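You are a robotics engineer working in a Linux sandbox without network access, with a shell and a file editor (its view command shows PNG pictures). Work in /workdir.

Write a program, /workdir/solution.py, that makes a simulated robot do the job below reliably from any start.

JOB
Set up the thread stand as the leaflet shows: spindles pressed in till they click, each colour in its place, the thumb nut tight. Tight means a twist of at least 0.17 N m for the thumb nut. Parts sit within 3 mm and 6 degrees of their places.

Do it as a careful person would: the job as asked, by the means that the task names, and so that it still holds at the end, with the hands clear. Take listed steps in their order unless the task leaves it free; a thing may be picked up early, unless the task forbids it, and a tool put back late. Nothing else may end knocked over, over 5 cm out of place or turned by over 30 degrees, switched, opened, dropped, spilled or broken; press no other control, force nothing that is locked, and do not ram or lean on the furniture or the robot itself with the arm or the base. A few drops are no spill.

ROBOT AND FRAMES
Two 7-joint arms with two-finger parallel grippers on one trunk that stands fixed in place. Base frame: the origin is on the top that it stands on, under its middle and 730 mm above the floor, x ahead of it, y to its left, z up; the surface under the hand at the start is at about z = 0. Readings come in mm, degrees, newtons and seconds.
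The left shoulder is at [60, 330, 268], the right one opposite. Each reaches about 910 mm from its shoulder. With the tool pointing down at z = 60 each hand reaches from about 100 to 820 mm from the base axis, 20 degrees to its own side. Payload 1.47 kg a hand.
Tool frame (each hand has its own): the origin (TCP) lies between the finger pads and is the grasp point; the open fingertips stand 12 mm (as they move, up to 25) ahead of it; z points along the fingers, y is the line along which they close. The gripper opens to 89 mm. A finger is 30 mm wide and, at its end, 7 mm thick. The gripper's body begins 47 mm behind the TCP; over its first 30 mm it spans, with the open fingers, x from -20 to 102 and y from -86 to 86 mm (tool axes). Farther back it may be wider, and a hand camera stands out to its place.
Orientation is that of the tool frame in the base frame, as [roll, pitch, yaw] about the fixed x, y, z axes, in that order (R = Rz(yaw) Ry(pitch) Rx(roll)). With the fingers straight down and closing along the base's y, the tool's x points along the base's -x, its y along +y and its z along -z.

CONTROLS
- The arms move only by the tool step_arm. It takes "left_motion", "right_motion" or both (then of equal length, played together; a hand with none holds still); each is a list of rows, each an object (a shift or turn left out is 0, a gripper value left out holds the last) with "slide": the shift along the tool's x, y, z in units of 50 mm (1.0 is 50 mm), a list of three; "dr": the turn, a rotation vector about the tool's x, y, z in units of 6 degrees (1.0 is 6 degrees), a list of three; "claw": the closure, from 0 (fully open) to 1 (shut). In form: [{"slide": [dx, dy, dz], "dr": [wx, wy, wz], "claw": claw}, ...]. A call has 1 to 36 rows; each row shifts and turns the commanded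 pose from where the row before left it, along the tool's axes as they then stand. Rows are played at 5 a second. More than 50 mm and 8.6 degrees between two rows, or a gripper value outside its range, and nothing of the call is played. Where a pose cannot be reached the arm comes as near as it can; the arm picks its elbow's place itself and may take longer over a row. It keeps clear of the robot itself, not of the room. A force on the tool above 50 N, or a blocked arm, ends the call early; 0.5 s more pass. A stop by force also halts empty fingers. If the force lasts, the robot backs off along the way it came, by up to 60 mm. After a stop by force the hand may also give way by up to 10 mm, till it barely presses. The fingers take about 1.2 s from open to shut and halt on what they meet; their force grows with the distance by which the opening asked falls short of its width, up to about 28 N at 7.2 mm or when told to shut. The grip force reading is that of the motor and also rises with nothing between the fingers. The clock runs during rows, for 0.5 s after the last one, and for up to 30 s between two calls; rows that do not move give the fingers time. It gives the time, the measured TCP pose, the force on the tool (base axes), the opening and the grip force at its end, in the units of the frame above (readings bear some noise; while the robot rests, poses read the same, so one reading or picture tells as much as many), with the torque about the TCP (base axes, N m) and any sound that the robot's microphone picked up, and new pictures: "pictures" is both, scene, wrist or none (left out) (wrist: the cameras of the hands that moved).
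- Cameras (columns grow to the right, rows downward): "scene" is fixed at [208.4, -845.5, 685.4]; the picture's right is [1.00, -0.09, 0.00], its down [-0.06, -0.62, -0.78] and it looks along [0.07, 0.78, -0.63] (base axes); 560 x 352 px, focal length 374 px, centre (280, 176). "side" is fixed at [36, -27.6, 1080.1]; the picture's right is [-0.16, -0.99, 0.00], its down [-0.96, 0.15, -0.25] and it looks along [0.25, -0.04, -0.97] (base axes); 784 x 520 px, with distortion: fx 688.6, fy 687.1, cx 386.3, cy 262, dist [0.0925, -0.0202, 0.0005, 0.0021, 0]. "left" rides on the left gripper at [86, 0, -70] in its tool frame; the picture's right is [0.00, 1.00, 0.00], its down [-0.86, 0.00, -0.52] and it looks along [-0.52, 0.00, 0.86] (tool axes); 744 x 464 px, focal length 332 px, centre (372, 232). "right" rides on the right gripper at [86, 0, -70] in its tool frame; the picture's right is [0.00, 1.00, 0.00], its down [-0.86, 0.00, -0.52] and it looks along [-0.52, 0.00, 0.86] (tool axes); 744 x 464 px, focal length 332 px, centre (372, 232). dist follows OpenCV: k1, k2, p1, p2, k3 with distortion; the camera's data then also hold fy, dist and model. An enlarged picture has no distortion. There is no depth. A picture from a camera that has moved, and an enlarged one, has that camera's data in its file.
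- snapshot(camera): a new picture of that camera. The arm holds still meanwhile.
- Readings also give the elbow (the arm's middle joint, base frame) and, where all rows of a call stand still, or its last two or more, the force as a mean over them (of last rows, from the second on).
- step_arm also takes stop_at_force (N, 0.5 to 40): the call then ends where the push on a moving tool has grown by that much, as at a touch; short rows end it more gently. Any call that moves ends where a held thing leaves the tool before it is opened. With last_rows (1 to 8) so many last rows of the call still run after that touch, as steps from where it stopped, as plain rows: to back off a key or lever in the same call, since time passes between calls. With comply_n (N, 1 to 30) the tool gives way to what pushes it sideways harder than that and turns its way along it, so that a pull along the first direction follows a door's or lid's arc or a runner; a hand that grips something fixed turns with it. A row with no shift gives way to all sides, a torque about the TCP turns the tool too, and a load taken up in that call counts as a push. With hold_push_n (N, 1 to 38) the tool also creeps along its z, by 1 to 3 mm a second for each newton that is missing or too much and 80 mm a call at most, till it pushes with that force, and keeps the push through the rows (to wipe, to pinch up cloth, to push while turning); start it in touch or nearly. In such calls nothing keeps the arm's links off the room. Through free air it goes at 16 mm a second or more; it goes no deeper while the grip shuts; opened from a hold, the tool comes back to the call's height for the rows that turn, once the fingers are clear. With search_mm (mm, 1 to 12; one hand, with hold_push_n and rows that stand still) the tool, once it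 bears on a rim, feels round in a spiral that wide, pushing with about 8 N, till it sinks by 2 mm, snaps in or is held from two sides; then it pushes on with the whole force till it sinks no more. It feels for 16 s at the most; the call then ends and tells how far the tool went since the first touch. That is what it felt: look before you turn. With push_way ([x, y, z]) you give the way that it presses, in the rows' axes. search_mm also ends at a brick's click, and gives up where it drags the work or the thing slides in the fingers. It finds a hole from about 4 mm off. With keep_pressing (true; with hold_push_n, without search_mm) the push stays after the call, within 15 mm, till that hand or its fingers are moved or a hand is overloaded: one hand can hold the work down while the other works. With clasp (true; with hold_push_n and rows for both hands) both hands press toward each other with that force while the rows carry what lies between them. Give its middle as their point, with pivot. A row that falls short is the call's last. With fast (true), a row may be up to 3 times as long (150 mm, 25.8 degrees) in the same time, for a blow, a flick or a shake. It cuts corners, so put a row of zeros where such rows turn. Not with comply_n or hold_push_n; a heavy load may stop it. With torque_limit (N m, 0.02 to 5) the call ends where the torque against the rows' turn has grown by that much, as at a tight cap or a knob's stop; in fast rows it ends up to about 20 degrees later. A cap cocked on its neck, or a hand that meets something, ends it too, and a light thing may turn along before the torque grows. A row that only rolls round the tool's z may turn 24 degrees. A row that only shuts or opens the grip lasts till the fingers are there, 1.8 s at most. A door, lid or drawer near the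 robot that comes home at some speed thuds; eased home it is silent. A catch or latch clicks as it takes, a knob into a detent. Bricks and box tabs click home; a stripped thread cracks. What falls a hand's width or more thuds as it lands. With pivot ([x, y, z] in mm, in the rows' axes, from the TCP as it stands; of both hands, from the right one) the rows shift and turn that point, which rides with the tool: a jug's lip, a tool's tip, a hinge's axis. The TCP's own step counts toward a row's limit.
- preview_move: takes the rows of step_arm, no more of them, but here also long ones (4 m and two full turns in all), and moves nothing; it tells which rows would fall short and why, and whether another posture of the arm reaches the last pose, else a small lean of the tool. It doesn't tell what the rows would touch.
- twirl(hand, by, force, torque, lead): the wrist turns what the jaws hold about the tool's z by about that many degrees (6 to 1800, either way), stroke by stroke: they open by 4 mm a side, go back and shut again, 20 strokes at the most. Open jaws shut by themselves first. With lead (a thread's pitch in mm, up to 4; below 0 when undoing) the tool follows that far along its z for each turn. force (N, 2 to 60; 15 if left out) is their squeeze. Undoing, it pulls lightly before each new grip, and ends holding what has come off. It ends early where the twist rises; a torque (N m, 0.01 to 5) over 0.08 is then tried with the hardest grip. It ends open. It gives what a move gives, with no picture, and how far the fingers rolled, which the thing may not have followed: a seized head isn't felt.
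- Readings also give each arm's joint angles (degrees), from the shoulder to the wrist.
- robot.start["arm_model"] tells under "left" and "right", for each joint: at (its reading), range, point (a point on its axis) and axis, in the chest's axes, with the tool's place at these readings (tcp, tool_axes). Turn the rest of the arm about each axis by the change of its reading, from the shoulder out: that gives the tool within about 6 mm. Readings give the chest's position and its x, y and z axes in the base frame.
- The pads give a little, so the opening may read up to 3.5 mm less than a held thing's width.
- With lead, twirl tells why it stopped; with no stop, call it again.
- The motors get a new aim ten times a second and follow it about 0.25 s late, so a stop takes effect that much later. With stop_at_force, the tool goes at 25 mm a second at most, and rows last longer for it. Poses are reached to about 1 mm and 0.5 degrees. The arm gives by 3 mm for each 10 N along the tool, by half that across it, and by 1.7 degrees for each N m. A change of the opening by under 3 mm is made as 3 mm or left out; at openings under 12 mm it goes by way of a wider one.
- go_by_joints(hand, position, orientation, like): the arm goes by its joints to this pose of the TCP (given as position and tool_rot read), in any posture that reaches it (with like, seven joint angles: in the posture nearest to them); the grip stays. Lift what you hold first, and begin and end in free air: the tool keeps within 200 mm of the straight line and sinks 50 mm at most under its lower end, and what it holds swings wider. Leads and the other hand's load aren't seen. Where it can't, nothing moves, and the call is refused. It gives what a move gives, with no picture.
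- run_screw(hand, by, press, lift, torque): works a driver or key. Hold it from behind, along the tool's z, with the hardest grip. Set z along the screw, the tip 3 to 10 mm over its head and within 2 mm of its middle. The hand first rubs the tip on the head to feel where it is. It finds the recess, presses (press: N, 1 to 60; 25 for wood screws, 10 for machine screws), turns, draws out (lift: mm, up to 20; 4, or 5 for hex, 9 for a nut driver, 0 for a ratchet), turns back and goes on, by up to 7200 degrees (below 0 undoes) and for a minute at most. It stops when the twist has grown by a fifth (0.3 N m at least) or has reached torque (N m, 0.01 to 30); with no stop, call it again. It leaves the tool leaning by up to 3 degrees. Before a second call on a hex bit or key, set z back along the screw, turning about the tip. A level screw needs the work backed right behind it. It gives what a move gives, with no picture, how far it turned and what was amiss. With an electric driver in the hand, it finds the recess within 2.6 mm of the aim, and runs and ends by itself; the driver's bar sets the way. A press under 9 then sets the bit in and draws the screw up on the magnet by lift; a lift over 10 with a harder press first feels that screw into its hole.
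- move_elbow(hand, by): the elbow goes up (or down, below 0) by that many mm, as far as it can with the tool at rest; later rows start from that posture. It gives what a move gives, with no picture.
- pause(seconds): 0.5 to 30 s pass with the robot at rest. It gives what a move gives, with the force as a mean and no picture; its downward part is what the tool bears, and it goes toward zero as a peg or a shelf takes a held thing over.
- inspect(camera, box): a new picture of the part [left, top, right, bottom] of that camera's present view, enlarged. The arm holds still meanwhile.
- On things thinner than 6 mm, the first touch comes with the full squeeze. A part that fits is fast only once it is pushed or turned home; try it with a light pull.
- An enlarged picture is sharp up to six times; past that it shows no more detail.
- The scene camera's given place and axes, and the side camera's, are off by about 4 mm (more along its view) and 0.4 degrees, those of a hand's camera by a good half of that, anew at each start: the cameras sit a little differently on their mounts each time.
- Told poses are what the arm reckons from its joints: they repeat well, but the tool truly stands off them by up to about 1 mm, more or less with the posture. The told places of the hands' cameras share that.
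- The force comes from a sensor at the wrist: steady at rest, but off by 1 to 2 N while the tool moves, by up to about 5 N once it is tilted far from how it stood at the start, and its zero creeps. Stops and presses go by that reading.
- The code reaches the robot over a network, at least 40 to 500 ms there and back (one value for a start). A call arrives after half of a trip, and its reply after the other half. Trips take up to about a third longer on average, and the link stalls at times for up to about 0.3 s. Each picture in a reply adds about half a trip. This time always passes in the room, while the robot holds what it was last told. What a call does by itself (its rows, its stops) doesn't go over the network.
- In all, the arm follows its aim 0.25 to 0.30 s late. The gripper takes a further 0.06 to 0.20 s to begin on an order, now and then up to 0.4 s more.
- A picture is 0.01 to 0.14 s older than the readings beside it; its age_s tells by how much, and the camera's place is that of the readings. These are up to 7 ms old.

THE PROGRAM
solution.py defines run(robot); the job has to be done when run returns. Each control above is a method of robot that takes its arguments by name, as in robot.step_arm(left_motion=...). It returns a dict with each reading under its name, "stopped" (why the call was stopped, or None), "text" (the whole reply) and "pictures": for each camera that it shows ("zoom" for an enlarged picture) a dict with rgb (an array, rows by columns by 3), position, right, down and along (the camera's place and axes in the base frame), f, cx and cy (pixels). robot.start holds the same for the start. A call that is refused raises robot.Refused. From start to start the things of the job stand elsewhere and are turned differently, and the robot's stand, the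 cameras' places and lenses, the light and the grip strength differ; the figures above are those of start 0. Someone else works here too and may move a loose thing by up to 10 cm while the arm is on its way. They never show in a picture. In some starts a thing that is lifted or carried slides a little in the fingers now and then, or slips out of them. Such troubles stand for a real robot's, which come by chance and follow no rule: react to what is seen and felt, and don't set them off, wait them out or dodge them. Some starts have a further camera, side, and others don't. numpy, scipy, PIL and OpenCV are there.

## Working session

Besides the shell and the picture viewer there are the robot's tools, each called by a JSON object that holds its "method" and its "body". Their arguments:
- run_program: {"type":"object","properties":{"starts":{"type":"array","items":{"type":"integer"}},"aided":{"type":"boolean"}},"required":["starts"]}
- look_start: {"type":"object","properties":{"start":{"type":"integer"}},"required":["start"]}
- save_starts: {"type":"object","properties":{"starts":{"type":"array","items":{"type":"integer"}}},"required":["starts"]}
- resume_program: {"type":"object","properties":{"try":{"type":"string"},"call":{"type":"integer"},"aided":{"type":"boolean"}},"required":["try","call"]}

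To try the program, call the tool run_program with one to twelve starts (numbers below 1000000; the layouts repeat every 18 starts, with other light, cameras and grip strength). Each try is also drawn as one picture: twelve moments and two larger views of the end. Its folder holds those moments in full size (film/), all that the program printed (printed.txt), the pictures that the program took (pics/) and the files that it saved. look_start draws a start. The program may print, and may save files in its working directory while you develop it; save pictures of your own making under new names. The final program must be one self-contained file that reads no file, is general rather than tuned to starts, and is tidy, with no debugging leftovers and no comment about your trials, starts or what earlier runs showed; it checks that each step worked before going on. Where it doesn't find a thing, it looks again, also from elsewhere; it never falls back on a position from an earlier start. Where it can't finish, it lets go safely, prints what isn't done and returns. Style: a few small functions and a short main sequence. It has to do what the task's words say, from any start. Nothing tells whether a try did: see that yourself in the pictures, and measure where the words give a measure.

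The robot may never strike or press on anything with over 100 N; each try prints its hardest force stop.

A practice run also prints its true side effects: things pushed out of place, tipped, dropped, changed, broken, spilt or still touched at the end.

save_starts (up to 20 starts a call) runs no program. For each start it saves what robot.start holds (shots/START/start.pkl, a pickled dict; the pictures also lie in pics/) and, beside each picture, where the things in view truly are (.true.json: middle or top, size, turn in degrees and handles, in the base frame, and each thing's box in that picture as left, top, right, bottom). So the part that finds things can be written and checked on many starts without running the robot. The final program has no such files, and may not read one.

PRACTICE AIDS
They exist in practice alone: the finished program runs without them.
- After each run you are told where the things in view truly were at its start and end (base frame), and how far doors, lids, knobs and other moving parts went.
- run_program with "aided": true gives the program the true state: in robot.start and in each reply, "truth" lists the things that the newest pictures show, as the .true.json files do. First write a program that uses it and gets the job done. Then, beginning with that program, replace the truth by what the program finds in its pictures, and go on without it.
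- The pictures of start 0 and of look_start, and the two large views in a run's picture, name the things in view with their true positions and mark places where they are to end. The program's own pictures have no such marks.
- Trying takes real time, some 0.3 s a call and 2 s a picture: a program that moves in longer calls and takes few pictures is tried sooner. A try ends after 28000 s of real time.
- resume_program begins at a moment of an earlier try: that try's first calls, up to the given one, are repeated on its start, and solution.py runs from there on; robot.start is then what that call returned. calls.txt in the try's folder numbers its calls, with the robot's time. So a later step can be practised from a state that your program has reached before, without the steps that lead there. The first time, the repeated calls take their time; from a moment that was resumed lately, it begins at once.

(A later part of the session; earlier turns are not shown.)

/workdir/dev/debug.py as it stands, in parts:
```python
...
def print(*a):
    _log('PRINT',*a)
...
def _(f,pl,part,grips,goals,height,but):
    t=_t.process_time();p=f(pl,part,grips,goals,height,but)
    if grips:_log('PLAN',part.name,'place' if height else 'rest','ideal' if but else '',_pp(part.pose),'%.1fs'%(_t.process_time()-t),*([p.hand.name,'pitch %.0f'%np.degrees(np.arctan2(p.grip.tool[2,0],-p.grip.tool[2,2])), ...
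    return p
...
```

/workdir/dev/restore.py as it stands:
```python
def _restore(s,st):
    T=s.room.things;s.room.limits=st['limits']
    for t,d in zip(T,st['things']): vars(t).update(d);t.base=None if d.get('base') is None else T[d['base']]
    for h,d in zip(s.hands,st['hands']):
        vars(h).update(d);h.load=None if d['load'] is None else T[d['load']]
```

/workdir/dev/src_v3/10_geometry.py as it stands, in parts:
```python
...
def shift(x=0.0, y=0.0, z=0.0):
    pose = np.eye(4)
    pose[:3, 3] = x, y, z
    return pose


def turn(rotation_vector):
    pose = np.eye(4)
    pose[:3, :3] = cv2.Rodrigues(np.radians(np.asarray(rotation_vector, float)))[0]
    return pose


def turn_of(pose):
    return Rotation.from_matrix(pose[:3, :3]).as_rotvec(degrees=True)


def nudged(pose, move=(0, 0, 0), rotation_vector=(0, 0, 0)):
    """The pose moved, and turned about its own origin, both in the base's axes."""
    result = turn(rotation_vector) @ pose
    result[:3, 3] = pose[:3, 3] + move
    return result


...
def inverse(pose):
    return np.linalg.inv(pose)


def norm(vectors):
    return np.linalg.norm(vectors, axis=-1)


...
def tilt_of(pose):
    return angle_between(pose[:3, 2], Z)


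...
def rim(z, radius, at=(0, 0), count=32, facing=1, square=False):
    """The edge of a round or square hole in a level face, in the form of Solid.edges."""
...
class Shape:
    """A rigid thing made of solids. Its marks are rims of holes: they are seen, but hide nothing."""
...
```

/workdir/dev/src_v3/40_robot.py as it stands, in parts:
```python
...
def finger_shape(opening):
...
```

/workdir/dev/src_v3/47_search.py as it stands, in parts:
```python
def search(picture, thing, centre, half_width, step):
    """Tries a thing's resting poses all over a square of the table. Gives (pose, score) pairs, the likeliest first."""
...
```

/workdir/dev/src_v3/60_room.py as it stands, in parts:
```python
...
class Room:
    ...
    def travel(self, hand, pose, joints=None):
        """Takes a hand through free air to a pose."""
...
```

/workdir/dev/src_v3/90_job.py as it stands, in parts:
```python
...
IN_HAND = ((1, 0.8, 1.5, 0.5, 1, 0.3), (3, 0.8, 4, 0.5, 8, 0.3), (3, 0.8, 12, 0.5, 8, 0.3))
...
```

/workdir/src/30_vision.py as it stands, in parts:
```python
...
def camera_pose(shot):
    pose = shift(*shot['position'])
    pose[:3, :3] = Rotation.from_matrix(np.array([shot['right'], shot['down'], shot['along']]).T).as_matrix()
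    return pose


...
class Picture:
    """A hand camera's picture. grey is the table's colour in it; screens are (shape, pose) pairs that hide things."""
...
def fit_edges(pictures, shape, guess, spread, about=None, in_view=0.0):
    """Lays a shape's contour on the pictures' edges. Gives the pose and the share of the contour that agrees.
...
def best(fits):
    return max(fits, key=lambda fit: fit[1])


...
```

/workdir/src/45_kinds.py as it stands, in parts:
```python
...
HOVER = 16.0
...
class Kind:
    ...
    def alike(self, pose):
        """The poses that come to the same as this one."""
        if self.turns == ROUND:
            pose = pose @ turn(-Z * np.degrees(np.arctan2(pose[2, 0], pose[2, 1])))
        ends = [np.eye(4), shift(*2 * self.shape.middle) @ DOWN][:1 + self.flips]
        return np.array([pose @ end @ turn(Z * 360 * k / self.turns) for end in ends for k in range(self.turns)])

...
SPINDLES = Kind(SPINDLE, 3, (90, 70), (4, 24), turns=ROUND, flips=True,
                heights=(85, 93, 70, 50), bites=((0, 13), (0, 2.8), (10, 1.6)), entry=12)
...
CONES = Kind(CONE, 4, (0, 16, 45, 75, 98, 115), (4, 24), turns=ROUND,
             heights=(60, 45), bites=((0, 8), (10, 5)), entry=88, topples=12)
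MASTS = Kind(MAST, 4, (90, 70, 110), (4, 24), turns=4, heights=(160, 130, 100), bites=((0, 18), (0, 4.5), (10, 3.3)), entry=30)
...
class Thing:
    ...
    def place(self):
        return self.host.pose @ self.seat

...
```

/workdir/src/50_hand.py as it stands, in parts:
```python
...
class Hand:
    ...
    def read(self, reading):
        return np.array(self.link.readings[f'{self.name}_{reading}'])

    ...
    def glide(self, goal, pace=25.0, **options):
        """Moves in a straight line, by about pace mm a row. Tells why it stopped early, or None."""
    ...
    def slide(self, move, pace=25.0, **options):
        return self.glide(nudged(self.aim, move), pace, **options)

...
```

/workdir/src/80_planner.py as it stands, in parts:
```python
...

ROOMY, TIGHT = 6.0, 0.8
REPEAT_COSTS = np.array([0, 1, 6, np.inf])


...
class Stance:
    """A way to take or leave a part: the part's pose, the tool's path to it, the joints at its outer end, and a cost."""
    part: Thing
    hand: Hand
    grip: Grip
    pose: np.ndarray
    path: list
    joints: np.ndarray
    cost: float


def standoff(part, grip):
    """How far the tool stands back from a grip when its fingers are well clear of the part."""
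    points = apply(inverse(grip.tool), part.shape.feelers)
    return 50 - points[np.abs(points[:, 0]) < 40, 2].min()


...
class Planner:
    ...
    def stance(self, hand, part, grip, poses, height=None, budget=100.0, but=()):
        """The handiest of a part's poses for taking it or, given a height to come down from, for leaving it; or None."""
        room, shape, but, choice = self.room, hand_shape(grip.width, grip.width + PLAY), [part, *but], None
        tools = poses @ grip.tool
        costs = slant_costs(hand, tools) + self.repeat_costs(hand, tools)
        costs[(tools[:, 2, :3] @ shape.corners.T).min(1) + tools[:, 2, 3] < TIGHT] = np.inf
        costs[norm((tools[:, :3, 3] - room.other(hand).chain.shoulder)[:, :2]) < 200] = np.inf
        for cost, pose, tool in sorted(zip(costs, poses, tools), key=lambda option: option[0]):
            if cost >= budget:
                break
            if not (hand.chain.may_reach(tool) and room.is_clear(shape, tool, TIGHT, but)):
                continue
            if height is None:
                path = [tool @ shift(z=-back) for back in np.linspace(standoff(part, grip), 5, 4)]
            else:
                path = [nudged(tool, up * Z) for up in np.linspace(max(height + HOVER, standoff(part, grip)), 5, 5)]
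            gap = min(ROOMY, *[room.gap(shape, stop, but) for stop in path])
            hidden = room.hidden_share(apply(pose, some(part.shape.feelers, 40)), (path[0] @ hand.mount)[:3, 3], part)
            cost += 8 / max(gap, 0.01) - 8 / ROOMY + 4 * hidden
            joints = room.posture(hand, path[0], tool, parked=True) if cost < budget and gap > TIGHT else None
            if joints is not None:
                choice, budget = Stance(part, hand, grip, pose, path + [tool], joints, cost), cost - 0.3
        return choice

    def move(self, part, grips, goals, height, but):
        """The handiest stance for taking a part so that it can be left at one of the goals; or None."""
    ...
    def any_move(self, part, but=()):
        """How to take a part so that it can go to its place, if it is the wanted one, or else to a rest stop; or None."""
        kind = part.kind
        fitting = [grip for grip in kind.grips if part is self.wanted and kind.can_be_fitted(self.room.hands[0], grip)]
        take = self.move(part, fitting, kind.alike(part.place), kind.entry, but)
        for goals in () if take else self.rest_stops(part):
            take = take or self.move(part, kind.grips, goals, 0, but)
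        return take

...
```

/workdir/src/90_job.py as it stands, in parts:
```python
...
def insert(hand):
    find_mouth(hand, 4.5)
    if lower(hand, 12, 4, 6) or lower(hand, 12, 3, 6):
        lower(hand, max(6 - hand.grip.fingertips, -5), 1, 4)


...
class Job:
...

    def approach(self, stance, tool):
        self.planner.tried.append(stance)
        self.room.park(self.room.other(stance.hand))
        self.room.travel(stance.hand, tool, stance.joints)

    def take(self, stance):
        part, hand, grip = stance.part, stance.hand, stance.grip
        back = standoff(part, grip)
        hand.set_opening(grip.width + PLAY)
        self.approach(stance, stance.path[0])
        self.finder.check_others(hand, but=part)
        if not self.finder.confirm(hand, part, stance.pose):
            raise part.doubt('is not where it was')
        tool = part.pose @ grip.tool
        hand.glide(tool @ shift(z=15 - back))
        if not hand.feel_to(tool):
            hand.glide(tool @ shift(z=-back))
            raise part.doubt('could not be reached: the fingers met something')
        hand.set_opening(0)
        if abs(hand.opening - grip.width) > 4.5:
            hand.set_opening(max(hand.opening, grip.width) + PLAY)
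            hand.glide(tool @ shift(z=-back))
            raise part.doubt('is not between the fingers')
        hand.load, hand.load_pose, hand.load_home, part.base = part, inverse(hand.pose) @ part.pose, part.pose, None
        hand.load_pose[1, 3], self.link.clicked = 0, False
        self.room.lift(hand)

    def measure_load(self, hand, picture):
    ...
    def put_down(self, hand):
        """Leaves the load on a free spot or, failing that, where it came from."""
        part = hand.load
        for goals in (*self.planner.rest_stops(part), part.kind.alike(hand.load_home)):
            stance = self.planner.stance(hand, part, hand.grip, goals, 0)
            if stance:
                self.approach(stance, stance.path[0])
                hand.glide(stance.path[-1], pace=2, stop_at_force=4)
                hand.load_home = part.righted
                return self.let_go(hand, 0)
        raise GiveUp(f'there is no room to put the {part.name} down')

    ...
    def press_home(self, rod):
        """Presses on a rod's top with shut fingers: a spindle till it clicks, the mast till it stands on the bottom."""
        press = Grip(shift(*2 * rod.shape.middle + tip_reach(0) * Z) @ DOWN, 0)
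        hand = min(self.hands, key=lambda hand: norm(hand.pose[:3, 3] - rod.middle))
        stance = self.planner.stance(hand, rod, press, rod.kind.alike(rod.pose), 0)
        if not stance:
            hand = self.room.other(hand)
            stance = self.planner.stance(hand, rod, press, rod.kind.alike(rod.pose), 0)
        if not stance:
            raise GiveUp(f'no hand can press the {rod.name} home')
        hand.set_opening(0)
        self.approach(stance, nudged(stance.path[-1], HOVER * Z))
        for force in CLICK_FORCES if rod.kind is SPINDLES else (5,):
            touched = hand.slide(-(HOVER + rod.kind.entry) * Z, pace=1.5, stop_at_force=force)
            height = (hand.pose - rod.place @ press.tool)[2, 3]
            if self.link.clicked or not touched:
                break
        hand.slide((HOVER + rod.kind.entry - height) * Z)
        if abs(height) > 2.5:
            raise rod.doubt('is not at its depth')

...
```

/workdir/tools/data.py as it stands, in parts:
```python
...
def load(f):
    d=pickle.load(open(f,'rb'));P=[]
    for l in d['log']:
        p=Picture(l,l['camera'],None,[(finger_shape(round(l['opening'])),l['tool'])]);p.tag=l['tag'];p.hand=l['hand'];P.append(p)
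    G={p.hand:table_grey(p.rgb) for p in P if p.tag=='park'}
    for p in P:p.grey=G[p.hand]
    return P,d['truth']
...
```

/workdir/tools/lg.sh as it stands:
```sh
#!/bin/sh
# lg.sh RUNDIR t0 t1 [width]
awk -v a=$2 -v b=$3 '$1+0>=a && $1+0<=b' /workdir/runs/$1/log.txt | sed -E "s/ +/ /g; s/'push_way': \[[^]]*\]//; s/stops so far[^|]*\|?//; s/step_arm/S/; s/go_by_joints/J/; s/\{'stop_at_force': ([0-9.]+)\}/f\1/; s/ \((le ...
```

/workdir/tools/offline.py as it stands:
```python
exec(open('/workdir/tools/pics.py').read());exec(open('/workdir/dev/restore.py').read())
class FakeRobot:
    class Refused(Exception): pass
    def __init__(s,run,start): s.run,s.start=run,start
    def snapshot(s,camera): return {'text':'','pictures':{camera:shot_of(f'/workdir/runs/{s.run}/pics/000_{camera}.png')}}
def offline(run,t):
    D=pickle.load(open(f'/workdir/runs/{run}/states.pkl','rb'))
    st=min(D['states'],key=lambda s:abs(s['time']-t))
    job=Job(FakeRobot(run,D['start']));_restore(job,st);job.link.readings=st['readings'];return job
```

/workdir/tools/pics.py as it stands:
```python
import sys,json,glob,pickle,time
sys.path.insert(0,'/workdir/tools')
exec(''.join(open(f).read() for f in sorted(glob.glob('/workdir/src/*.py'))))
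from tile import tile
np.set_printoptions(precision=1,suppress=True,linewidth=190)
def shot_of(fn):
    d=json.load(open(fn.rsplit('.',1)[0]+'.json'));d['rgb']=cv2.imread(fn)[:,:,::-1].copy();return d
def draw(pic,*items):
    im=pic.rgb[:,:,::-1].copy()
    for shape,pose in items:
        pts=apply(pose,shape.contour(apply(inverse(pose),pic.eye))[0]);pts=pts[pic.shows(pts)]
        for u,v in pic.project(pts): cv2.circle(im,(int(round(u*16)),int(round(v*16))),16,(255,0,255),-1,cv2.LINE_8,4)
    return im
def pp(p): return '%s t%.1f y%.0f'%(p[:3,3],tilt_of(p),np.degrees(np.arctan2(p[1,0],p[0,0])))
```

```bash
cd /workdir && cat runs/019_start50/pics/271_zoom.json; echo; cat dev/restore.py; cat > tools/inhand.py <<'E'
exec(open('/workdir/tools/offline.py').read())
def cases(run):
    D=pickle.load(open(f'/workdir/runs/{run}/states.pkl','rb'))
    times=[float(l.split()[1]) for l in open(f'/workdir/runs/{run}/calls.txt') if 'inspect' in l or 'snapshot' in l]
    pics=sorted(p for p in glob.glob(f'/workdir/runs/{run}/pics/*.png') if '/000_' not in p)
    assert len(times)==len(pics),(len(times),len(pics))
    job=offline(run,0)
    for st in D['states']:
        if st['tag']!='leave':continue
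        _restore(job,st);job.link.readings=st['readings']
        h=[h for h in job.hands if h.load][0]
        fn=pics[np.searchsorted(times,st['time']+.5)]
        shot=shot_of(fn);tool=camera_pose(shot)@inverse(h.told_mount)
        part=h.load
        lp=min(part.kind.alike(h.load_pose),key=lambda p:norm(turn_of(inverse(part.place)@tool@p)))
        if norm((tool@lp-part.place)[:2,3])>35: continue
        others=[(t.shape,t.pose) for t in job.room.things if t is not part]
        yield job,h,part,lp,tool,Picture(shot,tool@h.mount,h.grey,[(finger_shape(round(h.opening)),tool)]+others),fn
E
cat > /tmp/t.py <<'E'
exec(open('/workdir/tools/inhand.py').read())
rng=np.random.default_rng(1)
for run in sys.argv[1:]:
  for job,h,part,lp,tool,pic,fn in cases(run):
    h.load_pose=lp;job.measure_load(h,pic);true=h.load_pose;errs=[]
    for k in range(5):
        big=part.is_rod or part.kind is CONES
        mv=rng.uniform(-1,1,3)*(3,0,0)-Z*rng.uniform(0,18 if big else 5);ro=rng.uniform(-1,1,3)*(2,10,0)
        h.load_pose=shift(z=15)@shift(*mv)@turn(ro)@shift(z=-15)@true
        for _ in range(2): job.measure_load(h,pic)
        d=inverse(true)@h.load_pose;errs.append('%.1f/%.1f/%.1f'%(norm(d[:2,3]),d[2,3],tilt_of(d)))
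    print(run,part.name,*errs,flush=True)
E
export OMP_NUM_THREADS=1 OPENBLAS_NUM_THREADS=1; (python3 /tmp/t.py 019_start47 > /tmp/o1 & python3 /tmp/t.py 019_start69 >/tmp/o2; wait); cat /tmp/o1 /tmp/o2
```

```text
{"position": [264.0, -138.9, 220.8], "right": [-0.902, -0.4317, -0.0012], "down": [-0.3728, 0.7775, 0.5064], "along": [-0.2177, 0.4572, -0.8623], "f": 659.1, "cx": 364.1, "cy": 146.7, "age_s": 0.025}
def _restore(s,st):
    T=s.room.things;s.room.limits=st['limits']
    for t,d in zip(T,st['things']): vars(t).update(d);t.base=None if d.get('base') is None else T[d['base']]
    for h,d in zip(s.hands,st['hands']):
        vars(h).update(d);h.load=None if d['load'] is None else T[d['load']]
019_start47 red bobbin 0.1/0.1/0.6 0.1/-0.1/0.3 0.2/-0.1/0.9 0.2/0.1/0.8 0.1/-0.1/0.5
019_start47 blue bobbin 0.2/-0.2/1.8 0.5/-0.6/0.5 0.3/-0.3/1.4 0.2/-0.3/1.2 0.3/-0.4/0.9
019_start47 left spindle 1.4/2.4/3.6 2.6/5.1/3.3 0.4/-0.9/0.5 0.9/-1.9/1.0 3.6/7.1/3.3
019_start47 middle spindle 0.3/17.3/1.7 0.2/-0.5/0.2 3.8/7.5/4.1 2.0/4.0/2.8 4.1/8.3/2.7
019_start47 right spindle 2.0/3.7/4.3 1.9/16.8/2.9 3.9/7.5/5.2 2.4/4.9/2.3 1.2/2.3/3.1
019_start47 left cone holder 0.1/0.1/0.1 0.1/0.1/0.1 0.1/0.1/0.2 0.0/0.1/0.1 0.1/0.1/0.1
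019_start47 middle cone holder 0.0/0.0/0.0 0.0/0.1/0.1 0.0/0.1/0.1 0.1/0.1/0.2 0.1/0.1/0.1
019_start47 right cone holder 0.1/0.0/0.1 0.0/0.0/0.1 0.0/0.0/0.1 0.1/0.0/0.3 0.1/0.0/0.1
019_start47 red cone 0.0/-0.0/0.0 0.0/-0.0/0.0 0.0/-0.0/0.0 0.0/-0.0/0.0 0.0/-0.0/0.0
019_start47 yellow cone 0.0/-0.0/0.1 0.0/-0.0/0.1 0.0/-0.0/0.2 0.1/-0.1/0.6 0.0/-0.0/0.0
019_start47 blue cone 0.0/0.0/0.0 0.0/-0.0/0.0 0.0/-0.0/0.0 0.0/0.0/0.0 0.0/-0.0/0.0
019_start47 mast 2.0/6.6/1.1 0.1/-0.1/0.0 5.5/4.7/3.2 0.2/-0.5/0.3 4.9/15.3/2.8
019_start47 guide bar 0.3/0.1/0.8 0.3/0.1/0.5 0.5/0.1/1.5 0.3/0.1/0.8 0.4/-1.8/1.8
019_start47 thumb nut 0.4/0.5/1.2 0.6/0.6/1.5 0.6/0.6/0.9 1.1/1.7/1.7 0.3/0.4/1.2
019_start69 red bobbin 0.6/0.9/1.2 1.5/-1.5/0.9 1.3/-1.3/1.2 0.5/0.3/1.5 0.8/0.5/4.3
019_start69 blue bobbin 0.2/0.1/1.5 0.0/-0.1/0.6 0.2/0.1/1.4 0.1/-0.0/0.9 0.1/-0.2/0.6
019_start69 left spindle 2.6/4.9/4.0 6.6/12.3/3.8 1.0/2.1/1.1 0.5/-1.2/0.7 3.4/6.7/2.8
019_start69 middle spindle 6.3/12.1/7.5 0.5/-1.2/0.7 0.5/12.2/0.6 2.0/3.8/2.7 3.6/7.0/3.5
019_start69 right spindle 0.9/-2.0/1.1 1.8/16.7/2.9 2.5/4.7/4.1 2.4/5.2/1.3 2.5/4.6/4.0
019_start69 left cone holder 0.0/0.0/0.1 0.0/0.0/0.1 0.1/0.1/0.2 0.0/0.1/0.1 0.0/0.0/0.1
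019_start69 middle cone holder 0.0/-0.0/0.1 0.0/0.0/0.1 0.1/0.0/0.1 0.1/0.0/0.2 0.1/0.0/0.1
019_start69 right cone holder 0.1/0.0/0.2 0.0/0.0/0.0 0.0/0.0/0.0 0.1/0.0/0.3 0.1/0.0/0.1
019_start69 red cone 0.0/0.0/0.0 0.0/0.0/0.0 0.0/0.1/0.0 0.0/0.0/0.0 0.0/0.0/0.0
019_start69 yellow cone 0.1/-0.0/0.1 0.1/0.0/0.1 0.0/-0.0/0.1 0.0/-0.0/0.1 0.1/0.0/0.1
019_start69 blue cone 0.0/0.0/0.0 0.0/0.0/0.0 0.0/0.0/0.0 0.0/0.0/0.0 0.0/0.0/0.0
019_start69 mast 0.1/0.1/0.0 2.3/6.7/1.2 4.9/13.8/2.4 0.0/0.0/0.0 4.9/14.4/2.4
019_start69 guide bar 0.2/0.3/0.8 0.1/0.1/0.5 0.2/0.1/1.5 0.1/0.1/0.4 0.2/0.1/1.3
019_start69 thumb nut 0.3/0.5/1.2 0.7/0.7/1.7 0.7/0.9/1.1 1.0/1.4/1.7 0.3/0.5/1.3
```

```bash
cd /workdir && python3 - <<'E'
import glob,re,collections,numpy as np
D=collections.defaultdict(list)
for f in sorted(glob.glob('runs/01[5-9]_*/log.txt')):
    seq=[];name=None
    for l in open(f):
        m=re.search(r'lower (.*?) \((.*)\) (True|False) \[(.*)\]',l)
        if m: name=m.group(1).split()[-1];seq.append(m.group(3)[0]+m.group(4).split()[-1])
        elif seq and ('confirm' in l or 'PRINT' in l): D[name].append(' '.join(seq));seq=[]
for k in ('spindle','mast','bar','nut','holder'): print(k,' | '.join(D[k]))
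E
tools/lg.sh 019_start61 400 430 180
```

```text
spindle T4.7 T4.7 F1. | T4.8 T4.8 F1.5 | T5.2 T5.2 F1.2 | T4.6 T4.6 F0.7 | T5. T5. F0.6 | T4.7 T4.7 F0.2 | T4.7 T4.7 F0.7 | T5.1 T5.1 F1.2 | T4.6 T4.6 F1.4 | T5. T5. F0.8 | T4.9 T4.9 F0.6 | T4.2 T4.2 F-0. | F8.5 T-0.4 F-0.4 | T4.9 T4.9 F1.2 | T5.4 T5.4 F0.9 | F9. T-0.6 F-0.6 | T5.6 T5.6 F0.7 | T4.7 T4.7 F0.2 | T5.2 T5.2 F0.5 | T5.6 T5.6 F0.1 | T5.3 T5.3 F-0.2 | T4.9 T4.9 F0.5 | T5. T5. F0.9 | T5.1 T5.1 F-0.1 | T4.9 T4.9 F0.6 | T4.3 T4.3 F1.2 | T5. T5. F1. | T5.1 T5.1 F0.5 | T5.7 T5.7 F0.8 | T4.7 T4.7 F0.4 | T4. T4. F1. | F9. T5.2 T5.2 F1. | T5.4 T5.4 F1.1 | T4.8 T4.8 F0.5 | T5.7 T5.7 F1. | T5.2 T5.2 F1. | T6.3 T6.3 F0.2 | F11.9 F11.7 F11.6 | T4.9 T4.9 F-0.1 | T5. T5. F0.5 | F8.8 T6.1 T6.1 F1.1 | T4.6 T4.6 F0.9 | F9.2 T4.9 T4.9 F1.1 | T5.3 T5.3 F1.1 | T5.2 T5.2 F0.8 | T4.7 T4.7 F1.1 | T4.9 T4.9 F0.9 | T4.5 T4.5 F1.2 | T4.9 T4.9 F0.4 | T5. T5. F0.3 | T5.3 T5.3 F0.8 | T5.6 T5.6 F0.4 | T4.7 T4.7 F1.1 | T5.3 T5.3 F0.5 | T5.4 T5.4 F0.8 | F8.2 T5.5 T5.5 F0.1 | T4.4 T4.4 F0.9 | T5.3 T5.3 F1. | T5.7 T5.7 F0.9 | T5. T5. F0.6 | T4.8 T4.8 F0.8 | T4.8 T4.8 F1.2 | T5.7 T5.7 F0.7 | T4.1 T4.1 F0.3
mast T23.1 T11.9 F0.2 | T23.2 T11.7 F-1. | T23. T11.1 F0.3 | T23.4 T11.5 F-0.4 | T23.3 T11.3 F0.3 | T23. T12.4 F-0. | T23.4 T12. F0.3 | T23. T12. F-0.8 | T22.8 T12.6 F-0.2 | T22.9 T11.8 F0.1 | T23. T11.5 F0.7 | T23.6 T11.4 F0.1 | T22.7 T12.1 F0.9 | T23.3 T11.4 F-0.2 | T23. T11.9 F0. | T22.3 T11.8 F0.2 | T22. T11.8 F-0.4 | T22.3 T13.2 F-0.4 | T23. T11.6 F0.1 | T23.3 T11.7 F-0.6
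bar T11.7 T11.7 F0.9 | T11.6 T11.6 F0.3 | T10.4 T10.4 F1.2 | T10.5 T10.5 F9.1 | T11.3 T11.3 F1.2 | T10.6 T10.6 F1.2 | T11.6 T11.6 F0.8 | T11.6 T11.6 F0.1 | T11.1 T11.1 F1.9 | T11.1 T11.1 T3.7 | T11.1 T11.1 T4.1 | T11. T11. T4.5 | T10.8 T10.8 T5.8 | T10.6 T10.6 T4. | T10.7 T10.7 T4.3 | T11. T11. T4.9 | T11.6 T11.6 T4.9 | T11.4 T11.4 T4.9 | T10.4 T10.4 T3.8 | T11.5 T11.5 F8.7
nut F6.2 | F6.6 | F7.1 | F5.9 | F7.1 | F7. | F6.5 | F6.5 | F6.4 | F6.3 | F6.4 | F6.5 | F5.9 | F6.5 | F6.9 | F6.7 | F6.6 | F6.1 | F6.9
holder F85.7 T11.4 F0.7 | F85.9 T11.2 F0.7 | F85.8 T12.3 F0.3 | T81.1 T12.6 F0. | F85.2 T12.5 F-0.3 | T80.7 T11.8 F0.1 | T81.4 T11. F0.4 | F85.4 T12.1 F5.8 | F85.5 T11.8 F0.6 | F85.7 T6.1 F0.6 | T80.8 T12.4 F0.5 | T81.1 T11.6 F0.2 | T80.7 T12.6 F0.1 | T81. T11.9 F0.4 | T81. T12.8 F0.2 | T81.4 T11.3 F-0.2 | T81.1 T11.8 F0. | T80.1 T11.7 F0.2 | F85.1 T12. F-0.5 | F85.4 T12. F0.1 | T80.3 T12.2 F-0.3 | T81.2 T13.3 F0.6 | T81.3 T10.6 F-0.1 | T80.9 T12.3 F0.4 | F84.7 T5.5 F-0.3 | F85.2 T12.6 F-0.2 | T81.4 T11.4 F0.4 | T80.7 T12.4 F0.2 | F85.3 T81.2 T12.1 F0.3 | T80.4 T11. F2.2 | T81.7 T11.8 F0.6 | T80.1 T11.9 F0.2 | T80.5 T12. F0.5 | T81. T12.4 F-0.4 | F85.5 F85.2 F85.2 T5.6 F0.3 | T81.1 T12.7 F0.3 | T81.3 T10.6 F-0.6 | T80.9 T12.2 F-0.3 | T81.3 T10.9 F-0.2 | F85.1 T81.7 T10.8 F-0. | T80.6 T12.8 F-0.1 | F86. F85.4 T81.8 T11.4 F0.6 | T81.1 T12.6 F0.3 | T81.9 T10.7 F0.2 | T80.7 T12.1 F0.2 | T81. T11.9 F0.3 | F85.3 T81.7 T12.1 F0.2 | F84.8 T81.6 T12.4 F4.8 | T81.1 T12.8 F4.8 | T81.3 T11. F0.1 | T80.9 T12.1 F0.3 | T81.3 T13.1 F0.4 | T81.2 T12.9 F0.3 | T80.9 T12.2 F0.4 | T79.7 T12.6 F-0.6 | T80.6 T12.9 F-0.5 | T80.7 T13.1 F-0.2 | T80.2 T11. T1.3 | F86.2 F85.8 T81.6 T12.1 F0.2 | T81. T12.3 F0.1 | T81.6 T12.1 F0.2 | F85.1 T81.8 T11.1 F0.8 | T80.5 T11.6 F-0.3
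 401.6 S left 10 f5 [251.7 258.7 105.2] F [-0.3 0.4 -0.1] T [-0.07, -0.03, 0.0] o 16.00 
 403.0 S left 1 [251.7 258.7 105.2] F [-0.4 0.6 0. ] T [-0.06, -0.1, -0.01] o 8.10 
 404.9 S left 6 [252.3 258.8 149.4] F [-0.1 0.1 -1. ] T [-0.02, 0.02, -0.02] o 8.10 
 407.2 J left 0 [190.7 -32.3 146.9] F [0.8 1. 2.6] T [0.01, -0.1, 0.0] o 8.10 [ 70. -1. 0. 126. 1. 70. 1.] 
 408.3 fit 108 measure_load SPINDLE ag 0.45 [191.5 -30.2 49.8] t0.8 y134 moved [1.1 0.3 0. ] turned [-0.1 -0.5 -0.1] 0.2s
 408.3 fit 109 measure_load SPINDLE ag 0.47 [194.9 -38.9 50.7] t7.8 y134 moved [ 2.3 -2.6 0.5] turned [-6.7 -3.1 -0. ] 0.2s
 408.3 fit 110 measure_load SPINDLE ag 0.70 [189.7 -24.4 31.8] t2.3 y133 moved [ -0.4 3.8 -18. ] turned [ 2.6 -0.3 -0.2] 0.3s
 408.3 fit 111 measure_hosts STAND ag 0.89 [233.6 -90.8 0.3] t0.1 y134 moved [-0.4 -0.2 -0.1] turned [-0. -0. -0.] 0.6s
 408.3 PRINT Trying again: the right spindle has shifted in the fingers.
 410.9 J left 0 [190.5 -32.5 163.4] F [-0.1 0.7 -0.8] T [-0.1, 0.0, 0.01] o 8.10 [ 70. -2. 0. 128. -0. 67. -7.] 
 411.9 fit 112 measure_load SPINDLE ag 0.83 [189.2 -31.8 48.3] t1.4 y134 moved [ 0.1 -1.5 0.2] turned [-1.4 -0.2 0. ] 0.3s
 411.9 fit 113 measure_load SPINDLE ag 0.82 [189.1 -31.6 47.7] t1.8 y134 moved [-0.1 -1. -0.4] turned [-1.8 -0.4 0. ] 0.2s
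 411.9 fit 114 measure_load SPINDLE ag 0.83 [189.1 -31.6 47.7] t1.8 y134 moved [-0.1 -1. -0.4] turned [-1.8 -0.4 0. ] 0.3s
 411.9 fit 115 measure_hosts STAND ag 0.87 [233.5 -90.7 0.1] t0.1 y134 moved [-0. 0.1 -0.2] turned [-0. -0. -0.] 0.6s
 414.5 S left 2 [190.3 -32.6 155.8] F [-0.1 0. 0. ] T [-0.04, -0.03, -0.01] o 8.10 
 415.7 S left 3 f4 [190.3 -32.6 150.2] F [-0.4 1. -0.3] T [-0.15, -0.07, -0.01] o 8.10 
 418.3 S left 10 f3.5 [190.3 -32.3 139.9] F [-0.4 0.7 -0.3] T [-0.12, -0.06, -0.01] o 8.10 
 418.3 lower right spindle (5, 1, 3.5) True [ 0.2 -0.2 4.7]
 418.3 lower right spindle (12, 4, 6) True [ 0.2 -0.2 4.7]
 420.4 S left 10 f4 [190.4 -32.3 136.3] F [0.2 0.5 0.3] T [-0.07, -0.04, -0.01] o 8.10 stopped in row 8: FORCE
 420.4 lower right spindle (-5, 1, 4) False [ 0.2 -0.2 1.1]
 421.9 S left 1 [190.1 -31.9 136.1] F [-0.4 0.9 -0.1] T [-0.14, -0.06, -0.01] o 16.00 
 423.1 S left 3 [190.1 -31.8 171.2] F [-0.3 0. -0.7] T [0.0, -0.03, -0.01] o 16.00 
 424.2 fit 116 confirm SPINDLE ag 0.88 [188.5 -28.4 20.2] t0.2 y134 moved [-0.6 1. 0.2] turned [-0. -0.1 -0. ] 0.2s
 424.2 fit 117 confirm SPINDLE ag 0.87 [188.7 -28.9 20.8] t0.1 y133 moved [-0.1 -0.1 -0.1] turned [ 0.1 0.2 -0.1] 0.2s
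 424.2 confirm right spindle True [188.5 -28.4 20.2] t0.2 y134 err [-0.5 0.8 -0.8] tilt 0 offset [ 1.1 -0.3 0.2] t0.1 y-5
 426.0 S left 1 [190. -31.8 170.8] F [-0.4 0.2 -0.8] T [-0.03, -0.04, -0.01] o 0.00 
 427.3 J left 0 [188.7 -28. 160.7] F [0. 0.4 0.1] T [-0.08, 0.0, -0.01] o 0.00 [ 70. -13. 0. 141. 0. 52. 19.] 
```

```bash
cd /workdir && python3 - <<'E'
import sys
sys.path.insert(0,'/workdir/tools'); from ed import *
ed('80','''                path = [nudged(tool, up * Z) for up in np.linspace(max(height + HOVER, standoff(part, grip)), 5, 5)]
''','''                top = max(height + HOVER, standoff(part, grip))
                path = [nudged(tool, up * Z) for up in (height + HOVER, *np.linspace(top, 5, 5))]
''','self.move(part, kind.grips, goals, 0, but)','self.move(part, kind.grips, goals, REST_ENTRY, but)',
'ROOMY, TIGHT = 6.0, 0.8\n','ROOMY, TIGHT = 6.0, 0.8\nREST_ENTRY = 24.0\n',
"the joints at its outer end","the joints at that path's start")
ed('90','''    def approach(self, stance, tool):''','''    def approach(self, stance):''',
'travel(stance.hand, tool, stance.joints)','travel(stance.hand, stance.path[0], stance.joints)',
'''        self.approach(stance, stance.path[0])
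        self.finder.check''','''        self.approach(stance)
        self.finder.check''',
'''        self.approach(stance, stance.path[0])
        hand.glide(nudged(planned, -part.kind.peek * part.place[:3, 1]), pace=3, stop_at_force=4)
''','''        self.approach(stance)
        if part.kind.peek:
            hand.slide(-part.kind.peek * part.pose[:3, 1])
''',
'hand.grip, goals, 0)','hand.grip, goals, REST_ENTRY)',
'self.approach(stance, stance.path[0])','self.approach(stance)',
'self.approach(stance, nudged(stance.path[-1], HOVER * Z))','self.approach(stance)')
E
sed -i "s/'place' if height else 'rest'/'rest' if height==REST_ENTRY else 'place'/" dev/debug.py
cat > /tmp/t.py <<'E'
exec(open('/workdir/tools/inhand.py').read())
C=[]
for run in sys.argv[1:]:
  for job,h,part,lp,tool,pic,fn in cases(run):
    if part.is_rod: C.append((job,h,part,lp,tool,pic,h.mount))
def ml(pic,shape,tool,lp,pri,pen):
    for _ in range(3):
        fits=[fit_edges([pic],shape,tool@lp,s,tool@shift(z=15)) for s in pri]
        pose,ag=best((p,a-pen*r) for r,(p,a) in enumerate(fits));lp=inverse(tool)@pose
        if ag>.65:break
    return lp
P2=(IN_HAND[0],IN_HAND[1],(1,.8,12,2,6,.3))
for sp,pri,pen in ((3,IN_HAND,.07),(3,IN_HAND,.03),(3,P2,.03),(2,P2,.03)):
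  rng=np.random.default_rng(1);E={SPINDLES:[],MASTS:[]};Z0=[]
  for job,h,part,lp,tool,pic,m in C:
    shape=Shape(*part.shape.solids,spacing=sp if part.kind is SPINDLES else 3 if sp==3 else 5)
    true=ml(pic,shape,tool,lp,IN_HAND,.07);d=inverse(true)@ml(pic,shape,tool,lp,pri,pen);Z0.append(norm(d[:3,3]))
    for k in range(6):
        mv=rng.uniform(-1,1,3)*(1,0,0)-Z*rng.uniform(0,18);ro=rng.uniform(-1,1,3)*(2,8,0)
        p=shift(z=15)@turn(ro)@shift(*mv)@shift(z=-15)@true
        p=inverse(shift(z=15)@turn(ro)@shift(*-mv)@shift(z=-15))@true
        for _ in range(2): p=ml(pic,shape,tool,p,pri,pen)
        d=inverse(true)@p;E[part.kind].append((norm(d[:2,3]),d[2,3]))
  print(sp,pri[2],pen,np.array(Z0))
  for v in E.values(): print('   ',*['%.0f/%.0f'%e for e in sorted(v)],flush=True)
E
export OMP_NUM_THREADS=1 OPENBLAS_NUM_THREADS=1; (python3 /tmp/t.py 019_start47 019_start49 > /tmp/o1 & python3 /tmp/t.py 019_start69 019_start71 >/tmp/o2; wait); cat /tmp/o1 /tmp/o2
```

```text
3 (3, 0.8, 12, 2, 8, 0.3) 0.07 [0. 0. 0. 0. 0. 0. 0. 0.]
    0/0 0/-0 0/0 0/0 0/-0 0/1 0/1 0/1 0/-1 0/-1 0/-1 0/-1 1/-1 1/-1 1/-1 1/1 2/16 2/13 2/5 2/5 3/5 3/5 3/5 3/5 3/6 3/6 3/6 3/6 4/7 4/7 4/8 4/8 4/8 5/10 8/15 13/8
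    0/-0 0/-0 1/2 1/3 3/1 3/9 3/10 4/0 5/15 5/16 5/5 5/16
3 (3, 0.8, 12, 2, 8, 0.3) 0.03 [1.  0.  0.6 0.  0.  0.  0.  0. ]
    0/0 0/-0 0/0 0/0 0/17 0/-0 0/1 0/-1 0/1 0/-1 0/-1 0/1 0/-1 1/-1 1/-1 1/3 2/4 2/5 2/5 3/5 3/5 3/5 3/5 3/6 3/6 3/6 3/6 3/6 3/6 3/6 4/7 4/7 4/7 4/8 4/8 6/12
    0/-0 0/-0 1/2 3/9 3/-1 3/-1 3/-1 4/0 5/15 5/16 5/16 7/-1
3 (1, 0.8, 12, 2, 6, 0.3) 0.03 [1.  0.  0.6 0.  0.  0.  0.  0. ]
    0/-0 0/0 0/0 0/0 0/17 0/-0 0/-0 0/1 0/-1 0/1 0/-1 0/-1 0/1 0/-1 1/-1 1/-1 1/-2 2/4 2/5 3/5 3/5 3/5 3/6 3/5 3/6 3/6 3/7 4/7 4/7 4/7 4/7 4/8 4/8 6/11 6/12 7/13
    0/-0 0/-0 1/2 3/9 3/-1 3/-1 3/-1 4/1 5/15 5/16 5/16 7/-1
2 (1, 0.8, 12, 2, 6, 0.3) 0.03 [0.  0.  0.  3.5 0.  0.  0.  0. ]
    0/0 0/-0 0/-0 0/0 0/0 0/0 0/1 0/-1 0/17 0/-1 0/1 0/-1 1/-1 1/-1 1/-1 1/-1 1/-2 2/3 2/3 2/4 2/4 2/4 2/5 3/5 3/5 3/5 3/5 3/6 3/6 4/7 4/8 4/9 5/9 5/9 5/11 6/12
    0/0 0/2 2/6 2/11 3/-1 3/-1 3/-1 4/-1 5/15 5/16 6/-1 6/-1
3 (3, 0.8, 12, 2, 8, 0.3) 0.07 [0. 0. 0. 0. 0. 0. 0. 0.]
    0/-0 0/-0 0/0 0/0 0/-0 0/-0 0/-0 0/0 0/0 0/0 0/-1 0/-1 0/1 0/16 0/-1 1/-1 1/1 2/4 2/4 2/5 2/5 2/5 3/5 3/5 3/5 3/15 3/16 3/5 3/6 4/8 4/7 4/8 5/7 5/8 6/12 13/9
    0/0 0/0 0/0 0/1 0/0 0/-0 0/-0 0/-0 3/9 4/11 5/16 6/18
3 (3, 0.8, 12, 2, 8, 0.3) 0.03 [0.  0.6 0.  0.  0.  0.  0.  0. ]
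    0/-0 0/-0 0/-0 0/-0 0/0 0/-0 0/-0 0/0 0/0 0/-1 0/-1 0/16 0/1 1/-1 1/-1 1/-1 1/1 2/4 2/4 2/5 2/5 3/5 3/5 3/5 3/15 3/5 3/16 3/5 3/6 3/6 3/6 4/7 5/7 5/10 5/8 9/2
    0/0 0/0 0/-0 0/0 0/0 0/-0 0/-0 0/-0 3/-0 4/11 5/16 6/18
3 (1, 0.8, 12, 2, 6, 0.3) 0.03 [0.  0.6 0.  0.  0.  0.  0.  0. ]
    0/-0 0/-0 0/-0 0/-0 0/-0 0/0 0/0 0/0 0/-0 0/-1 0/-1 0/16 0/1 0/-1 1/-1 2/5 2/5 2/5 3/5 3/5 3/5 3/5 3/5 3/15 3/5 3/4 3/16 3/5 3/6 3/6 3/6 4/7 4/5 5/7 5/10 5/8
    0/-0 0/0 0/0 0/-0 0/0 0/-0 0/0 0/-0 2/-0 3/-0 5/16 6/18
2 (1, 0.8, 12, 2, 6, 0.3) 0.03 [0. 0. 0. 0. 0. 0. 0. 0.]
    0/0 0/-0 0/0 0/-0 0/-0 0/-0 0/0 0/-0 0/-0 0/-1 0/-1 0/-1 0/-1 0/16 0/1 1/-1 2/15 2/4 2/5 2/5 2/5 2/5 3/5 3/5 3/5 3/5 3/4 3/16 3/6 3/11 4/7 4/7 4/8 4/6 6/11 6/8
    0/-0 0/0 0/0 0/0 0/-1 2/-0 3/-1 3/9 5/-0 6/-1 6/17 7/17
```

```bash
cd /workdir && python3 - <<'E'
s=open('/tmp/t.py').read()
s=s.replace("for sp,pri,pen in ((3,IN_HAND,.07),(3,IN_HAND,.03),(3,P2,.03),(2,P2,.03)):","P3=(IN_HAND[0],(1,.8,2,.5,6,.3),(1,.8,12,.5,1,.3),(2,.8,10,2,6,.3))\nfor sp,pri,pen in ((48,IN_HAND,.05),(96,IN_HAND,.05),(64,P3,.03)):")
s=s.replace("spacing=sp if part.kind is SPINDLES else 3 if sp==3 else 5)","spacing=3,marks=[rim(1,4.05,count=sp) if part.kind is SPINDLES else rim(0,6.05,count=3*sp,square=True)])")
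open('/tmp/t.py','w').write(s)
E
export OMP_NUM_THREADS=1 OPENBLAS_NUM_THREADS=1; (python3 /tmp/t.py 019_start47 019_start49 > /tmp/o1 & python3 /tmp/t.py 019_start69 019_start71 >/tmp/o2; wait); cat /tmp/o1 /tmp/o2
```

```text
48 (3, 0.8, 12, 2, 8, 0.3) 0.05 [0. 0. 0. 0. 0. 0. 0. 0.]
    0/0 0/-0 0/0 0/-0 0/0 0/-1 0/-1 0/1 0/1 0/-1 1/-1 1/1 2/3 2/3 2/4 2/4 2/4 2/5 2/5 2/5 2/5 3/5 3/5 3/5 4/7 4/8 4/8 4/8 4/8 4/8 4/9 8/-0 13/9 14/10 16/16 17/16
    0/-0 0/-0 0/-0 0/0 1/3 3/8 3/9 5/15 5/15 6/5 6/18 7/-0
96 (3, 0.8, 12, 2, 8, 0.3) 0.05 [0. 0. 0. 0. 0. 0. 0. 0.]
    0/-0 0/0 0/-0 0/0 0/-0 0/-1 0/1 0/-1 0/-1 1/-1 1/-1 2/4 2/4 2/4 2/4 2/4 2/5 2/5 3/5 3/5 3/6 3/-12 3/6 3/6 3/-11 4/7 4/7 5/10 5/11 5/10 8/-1 13/8 13/9 13/9 16/15 17/16
    0/-0 0/-0 0/0 0/1 1/3 3/8 3/10 3/10 5/15 6/5 6/18 7/0
64 (1, 0.8, 12, 0.5, 1, 0.3) 0.03 [0. 0. 0. 0. 0. 0. 0. 0.]
    0/0 0/-0 0/-0 0/0 0/-0 0/0 0/-1 0/-1 0/1 0/-1 0/-1 1/-1 1/1 2/3 2/4 2/3 2/4 2/4 2/5 3/6 3/6 3/6 3/6 3/7 3/6 4/7 4/7 4/7 4/8 5/9 5/10 5/10 5/11 6/11 6/12 13/9
    0/-0 1/2 1/4 3/9 3/10 3/10 5/3 5/15 5/15 6/18 7/-1 7/0
48 (3, 0.8, 12, 2, 8, 0.3) 0.05 [0. 0. 0. 0. 0. 0. 0. 0.]
    0/0 0/-0 0/0 0/-0 0/-0 0/-0 0/-0 0/0 0/0 0/-1 0/-1 0/-1 0/-1 0/-1 0/1 1/-1 2/4 2/4 2/5 2/5 2/3 3/5 3/5 4/7 4/7 4/7 4/7 4/7 4/8 4/6 5/7 6/11 7/13 10/5 12/7 13/9
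    0/-0 0/0 0/-0 0/0 0/0 2/6 3/9 3/10 4/11 4/11 6/17 6/18
96 (3, 0.8, 12, 2, 8, 0.3) 0.05 [0. 0. 0. 0. 0. 0. 0. 0.]
    0/0 0/-0 0/0 0/0 0/1 0/-1 0/0 0/-1 0/1 0/1 1/-1 1/-1 2/4 2/4 2/3 2/4 2/4 2/5 3/5 3/6 3/5 3/7 4/5 4/5 4/5 4/8 4/6 7/-4 9/4 11/7 13/10 13/8 13/9 14/14 15/14 16/16
    0/-0 0/0 0/0 0/0 1/2 2/7 2/7 3/8 3/10 4/11 4/13 6/18
64 (1, 0.8, 12, 0.5, 1, 0.3) 0.03 [0.  0.  0.1 0.  0.  0.  0.  0. ]
    0/0 0/0 0/-0 0/-0 0/-0 0/-0 0/0 0/-1 0/-1 0/1 0/1 0/1 0/1 0/1 1/1 2/3 2/3 2/4 2/5 2/5 2/5 3/5 3/5 3/4 3/6 4/7 4/7 4/8 4/9 4/9 5/10 6/11 10/5 12/8 16/16 16/17
    0/-0 0/-0 0/0 0/-0 2/7 2/7 3/9 3/10 3/10 4/11 6/17 6/18
```

```bash
cd /workdir && python3 - <<'E'
s=open('/tmp/t.py').read()
s=s.replace("((48,IN_HAND,.05),(96,IN_HAND,.05),(64,P3,.03))","((4,IN_HAND,.07),(4,IN_HAND,.04),(32,IN_HAND,.05))").replace("-Z*rng.uniform(0,18)","+Z*rng.uniform(0,18)")
open('/tmp/t.py','w').write(s)
E
export OMP_NUM_THREADS=1 OPENBLAS_NUM_THREADS=1; (python3 /tmp/t.py 019_start47 019_start49 > /tmp/o1 & python3 /tmp/t.py 019_start69 019_start71 >/tmp/o2; wait); cat /tmp/o1 /tmp/o2
```

```text
4 (3, 0.8, 12, 2, 8, 0.3) 0.07 [0. 0. 0. 0. 0. 0. 0. 0.]
    0/-0 0/-1 0/-1 0/-1 0/-1 1/-1 1/-1 1/-1 1/-1 1/-1 1/-1 1/-1 1/-1 1/-1 1/-2 1/-2 1/-2 1/-2 1/-2 1/-2 1/-2 1/-2 1/-2 1/-2 1/-2 1/-2 1/-2 1/-2 1/-2 1/-3 1/-3 1/-3 1/-3 2/-3 3/-6 5/-11
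    0/-0 0/-0 0/-1 0/-1 0/-1 0/-1 0/0 0/1 3/-1 6/-3 7/-1 7/-1
4 (3, 0.8, 12, 2, 8, 0.3) 0.04 [0. 0. 0. 0. 0. 0. 0. 0.]
    0/-0 0/-0 0/-1 0/-1 0/-1 0/-1 0/-1 1/-1 1/-1 1/-1 1/-1 1/-1 1/-1 1/-1 1/-1 1/-1 1/-2 1/-2 1/-2 1/-2 1/-2 1/-2 1/-2 1/-2 1/-2 1/-2 1/-2 1/-2 1/-2 1/-2 1/-2 1/-3 1/-3 1/-3 1/-3 2/-3
    0/-0 0/-0 0/-1 0/-1 0/-1 0/0 0/1 3/-1 4/-1 7/-2 7/-1 7/-1
32 (3, 0.8, 12, 2, 8, 0.3) 0.05 [0. 0. 0. 0. 0. 0. 0. 0.]
    0/-1 0/-1 0/-1 0/-1 1/-1 1/-1 1/-1 1/-1 1/-1 1/-1 1/-1 1/-1 1/-2 1/-1 1/-2 1/-2 1/-2 1/-2 1/-2 1/-2 1/-2 1/-2 1/-2 1/-2 1/-2 1/-2 1/-2 1/-3 1/-3 1/-3 1/-3 2/-14 3/-6 5/-10 6/-11 8/-1
    0/-0 0/-0 0/-1 0/1 0/1 4/-2 4/-1 4/-1 4/-11 7/-2 7/-1 7/0
4 (3, 0.8, 12, 2, 8, 0.3) 0.07 [0. 0. 0. 0. 0. 0. 0. 0.]
    0/-0 0/0 0/-0 0/0 0/-0 0/0 0/0 0/-0 0/-1 0/-0 0/-0 0/-1 1/-1 1/-1 1/-1 1/-1 1/-1 1/-1 1/-1 1/-2 1/-2 1/-2 1/-2 1/-2 1/-2 1/-2 1/-1 1/-2 1/-2 1/-2 1/-2 1/-3 1/-3 1/-3 6/-2 7/-2
    0/-0 0/-0 0/1 0/-1 2/-0 5/-1 5/-1 5/-1 5/-1 6/-2 6/-1 10/-1
4 (3, 0.8, 12, 2, 8, 0.3) 0.04 [0. 0. 0. 0. 0. 0. 0. 0.]
    0/-0 0/0 0/-0 0/0 0/-0 0/0 0/0 0/-0 0/-1 0/-0 0/-1 1/-1 1/-1 1/-1 1/-1 1/-1 1/-1 1/-1 1/-1 1/-2 1/-2 1/-2 1/-2 1/-1 1/-2 1/-2 1/-2 1/-2 1/-2 1/-2 1/-2 1/-3 1/-3 2/-3 6/-2 7/-2
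    0/-0 0/-0 0/-1 0/1 2/-0 5/-1 5/-1 5/-1 5/-1 6/-2 6/-1 10/-1
32 (3, 0.8, 12, 2, 8, 0.3) 0.05 [0. 0. 0. 0. 0. 0. 0. 0.]
    0/-0 0/-0 0/-0 0/0 0/0 0/-0 0/-0 0/0 0/-1 0/-0 0/-1 1/-1 1/-1 1/-1 1/-1 1/-1 1/-1 1/-1 1/-1 1/-2 1/-2 1/-1 1/-2 1/-2 1/-2 1/-2 1/-2 1/-2 1/-2 1/-2 1/-2 1/-2 1/-2 1/-3 1/-3 6/-2
    0/-0 0/-0 0/-0 0/-0 0/-0 0/0 0/-1 0/1 0/1 4/-8 5/-1 6/-2
```

```bash
cd /workdir && python3 - <<'E'
s=open('/tmp/t.py').read()
s=s.replace("((4,IN_HAND,.07),(4,IN_HAND,.04),(32,IN_HAND,.05))","((2,IN_HAND,.07),(2,IN_HAND,.04),(32,IN_HAND,.04))").replace("*(2,8,0)","*(0,6,0)").replace("if part.is_rod:","if part.kind is MASTS:").replace("range(6)","range(12)")
open('/tmp/t.py','w').write(s)
E
export OMP_NUM_THREADS=1 OPENBLAS_NUM_THREADS=1; (python3 /tmp/t.py 019_start47 019_start49 > /tmp/o1 & python3 /tmp/t.py 019_start69 019_start71 >/tmp/o2; wait); cat /tmp/o1 /tmp/o2
```

```text
2 (3, 0.8, 12, 2, 8, 0.3) 0.07 [0. 0.]
   
    0/-0 0/-0 0/-0 0/-0 0/-1 0/1 0/-1 0/-1 0/1 0/1 0/1 0/-1 0/1 0/1 0/1 0/-1 0/-1 4/-1 7/-1 7/-1 7/-1 7/-1 7/-1 7/-0
2 (3, 0.8, 12, 2, 8, 0.3) 0.04 [0. 0.]
   
    0/-0 0/-0 0/-0 0/-0 0/-0 0/-1 0/-1 0/-1 0/-1 0/-1 0/1 0/1 0/1 0/1 0/-1 0/-1 0/1 3/-1 3/-1 4/-1 7/-1 7/-1 7/-1 7/-0
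32 (3, 0.8, 12, 2, 8, 0.3) 0.04 [0. 0.]
   
    0/-0 0/-0 0/-0 0/-0 0/0 0/-1 0/-1 0/-1 0/-1 0/-1 0/-1 0/-1 0/1 0/-1 0/1 3/-2 4/-1 4/-1 4/-1 7/-2 7/-1 7/-1 7/-1 7/-0
2 (3, 0.8, 12, 2, 8, 0.3) 0.07 [0. 0.]
   
    0/-0 0/-0 0/-0 0/-0 0/0 0/-0 0/0 0/-0 0/-0 0/-0 0/-0 0/-0 0/-0 2/-0 2/-0 2/-1 2/-0 3/-1 5/-1 6/-2 6/-2 6/-2 6/-2 10/-1
2 (3, 0.8, 12, 2, 8, 0.3) 0.04 [0. 0.]
   
    0/-0 0/-0 0/-0 0/-0 0/-0 0/0 0/-0 0/-0 0/-0 0/-0 0/-0 0/-0 0/-0 0/-0 0/-1 2/-0 2/-0 2/-1 2/-0 5/-1 6/-2 6/-2 6/-2 6/-2
32 (3, 0.8, 12, 2, 8, 0.3) 0.04 [0. 0.]
   
    0/-0 0/-0 0/-0 0/-0 0/-0 0/-0 0/-0 0/-0 0/-0 0/-0 0/-0 0/-0 0/-0 0/-0 0/-0 0/-0 0/-0 0/-0 0/-1 0/-1 0/-1 0/-1 6/-2 6/-1
```

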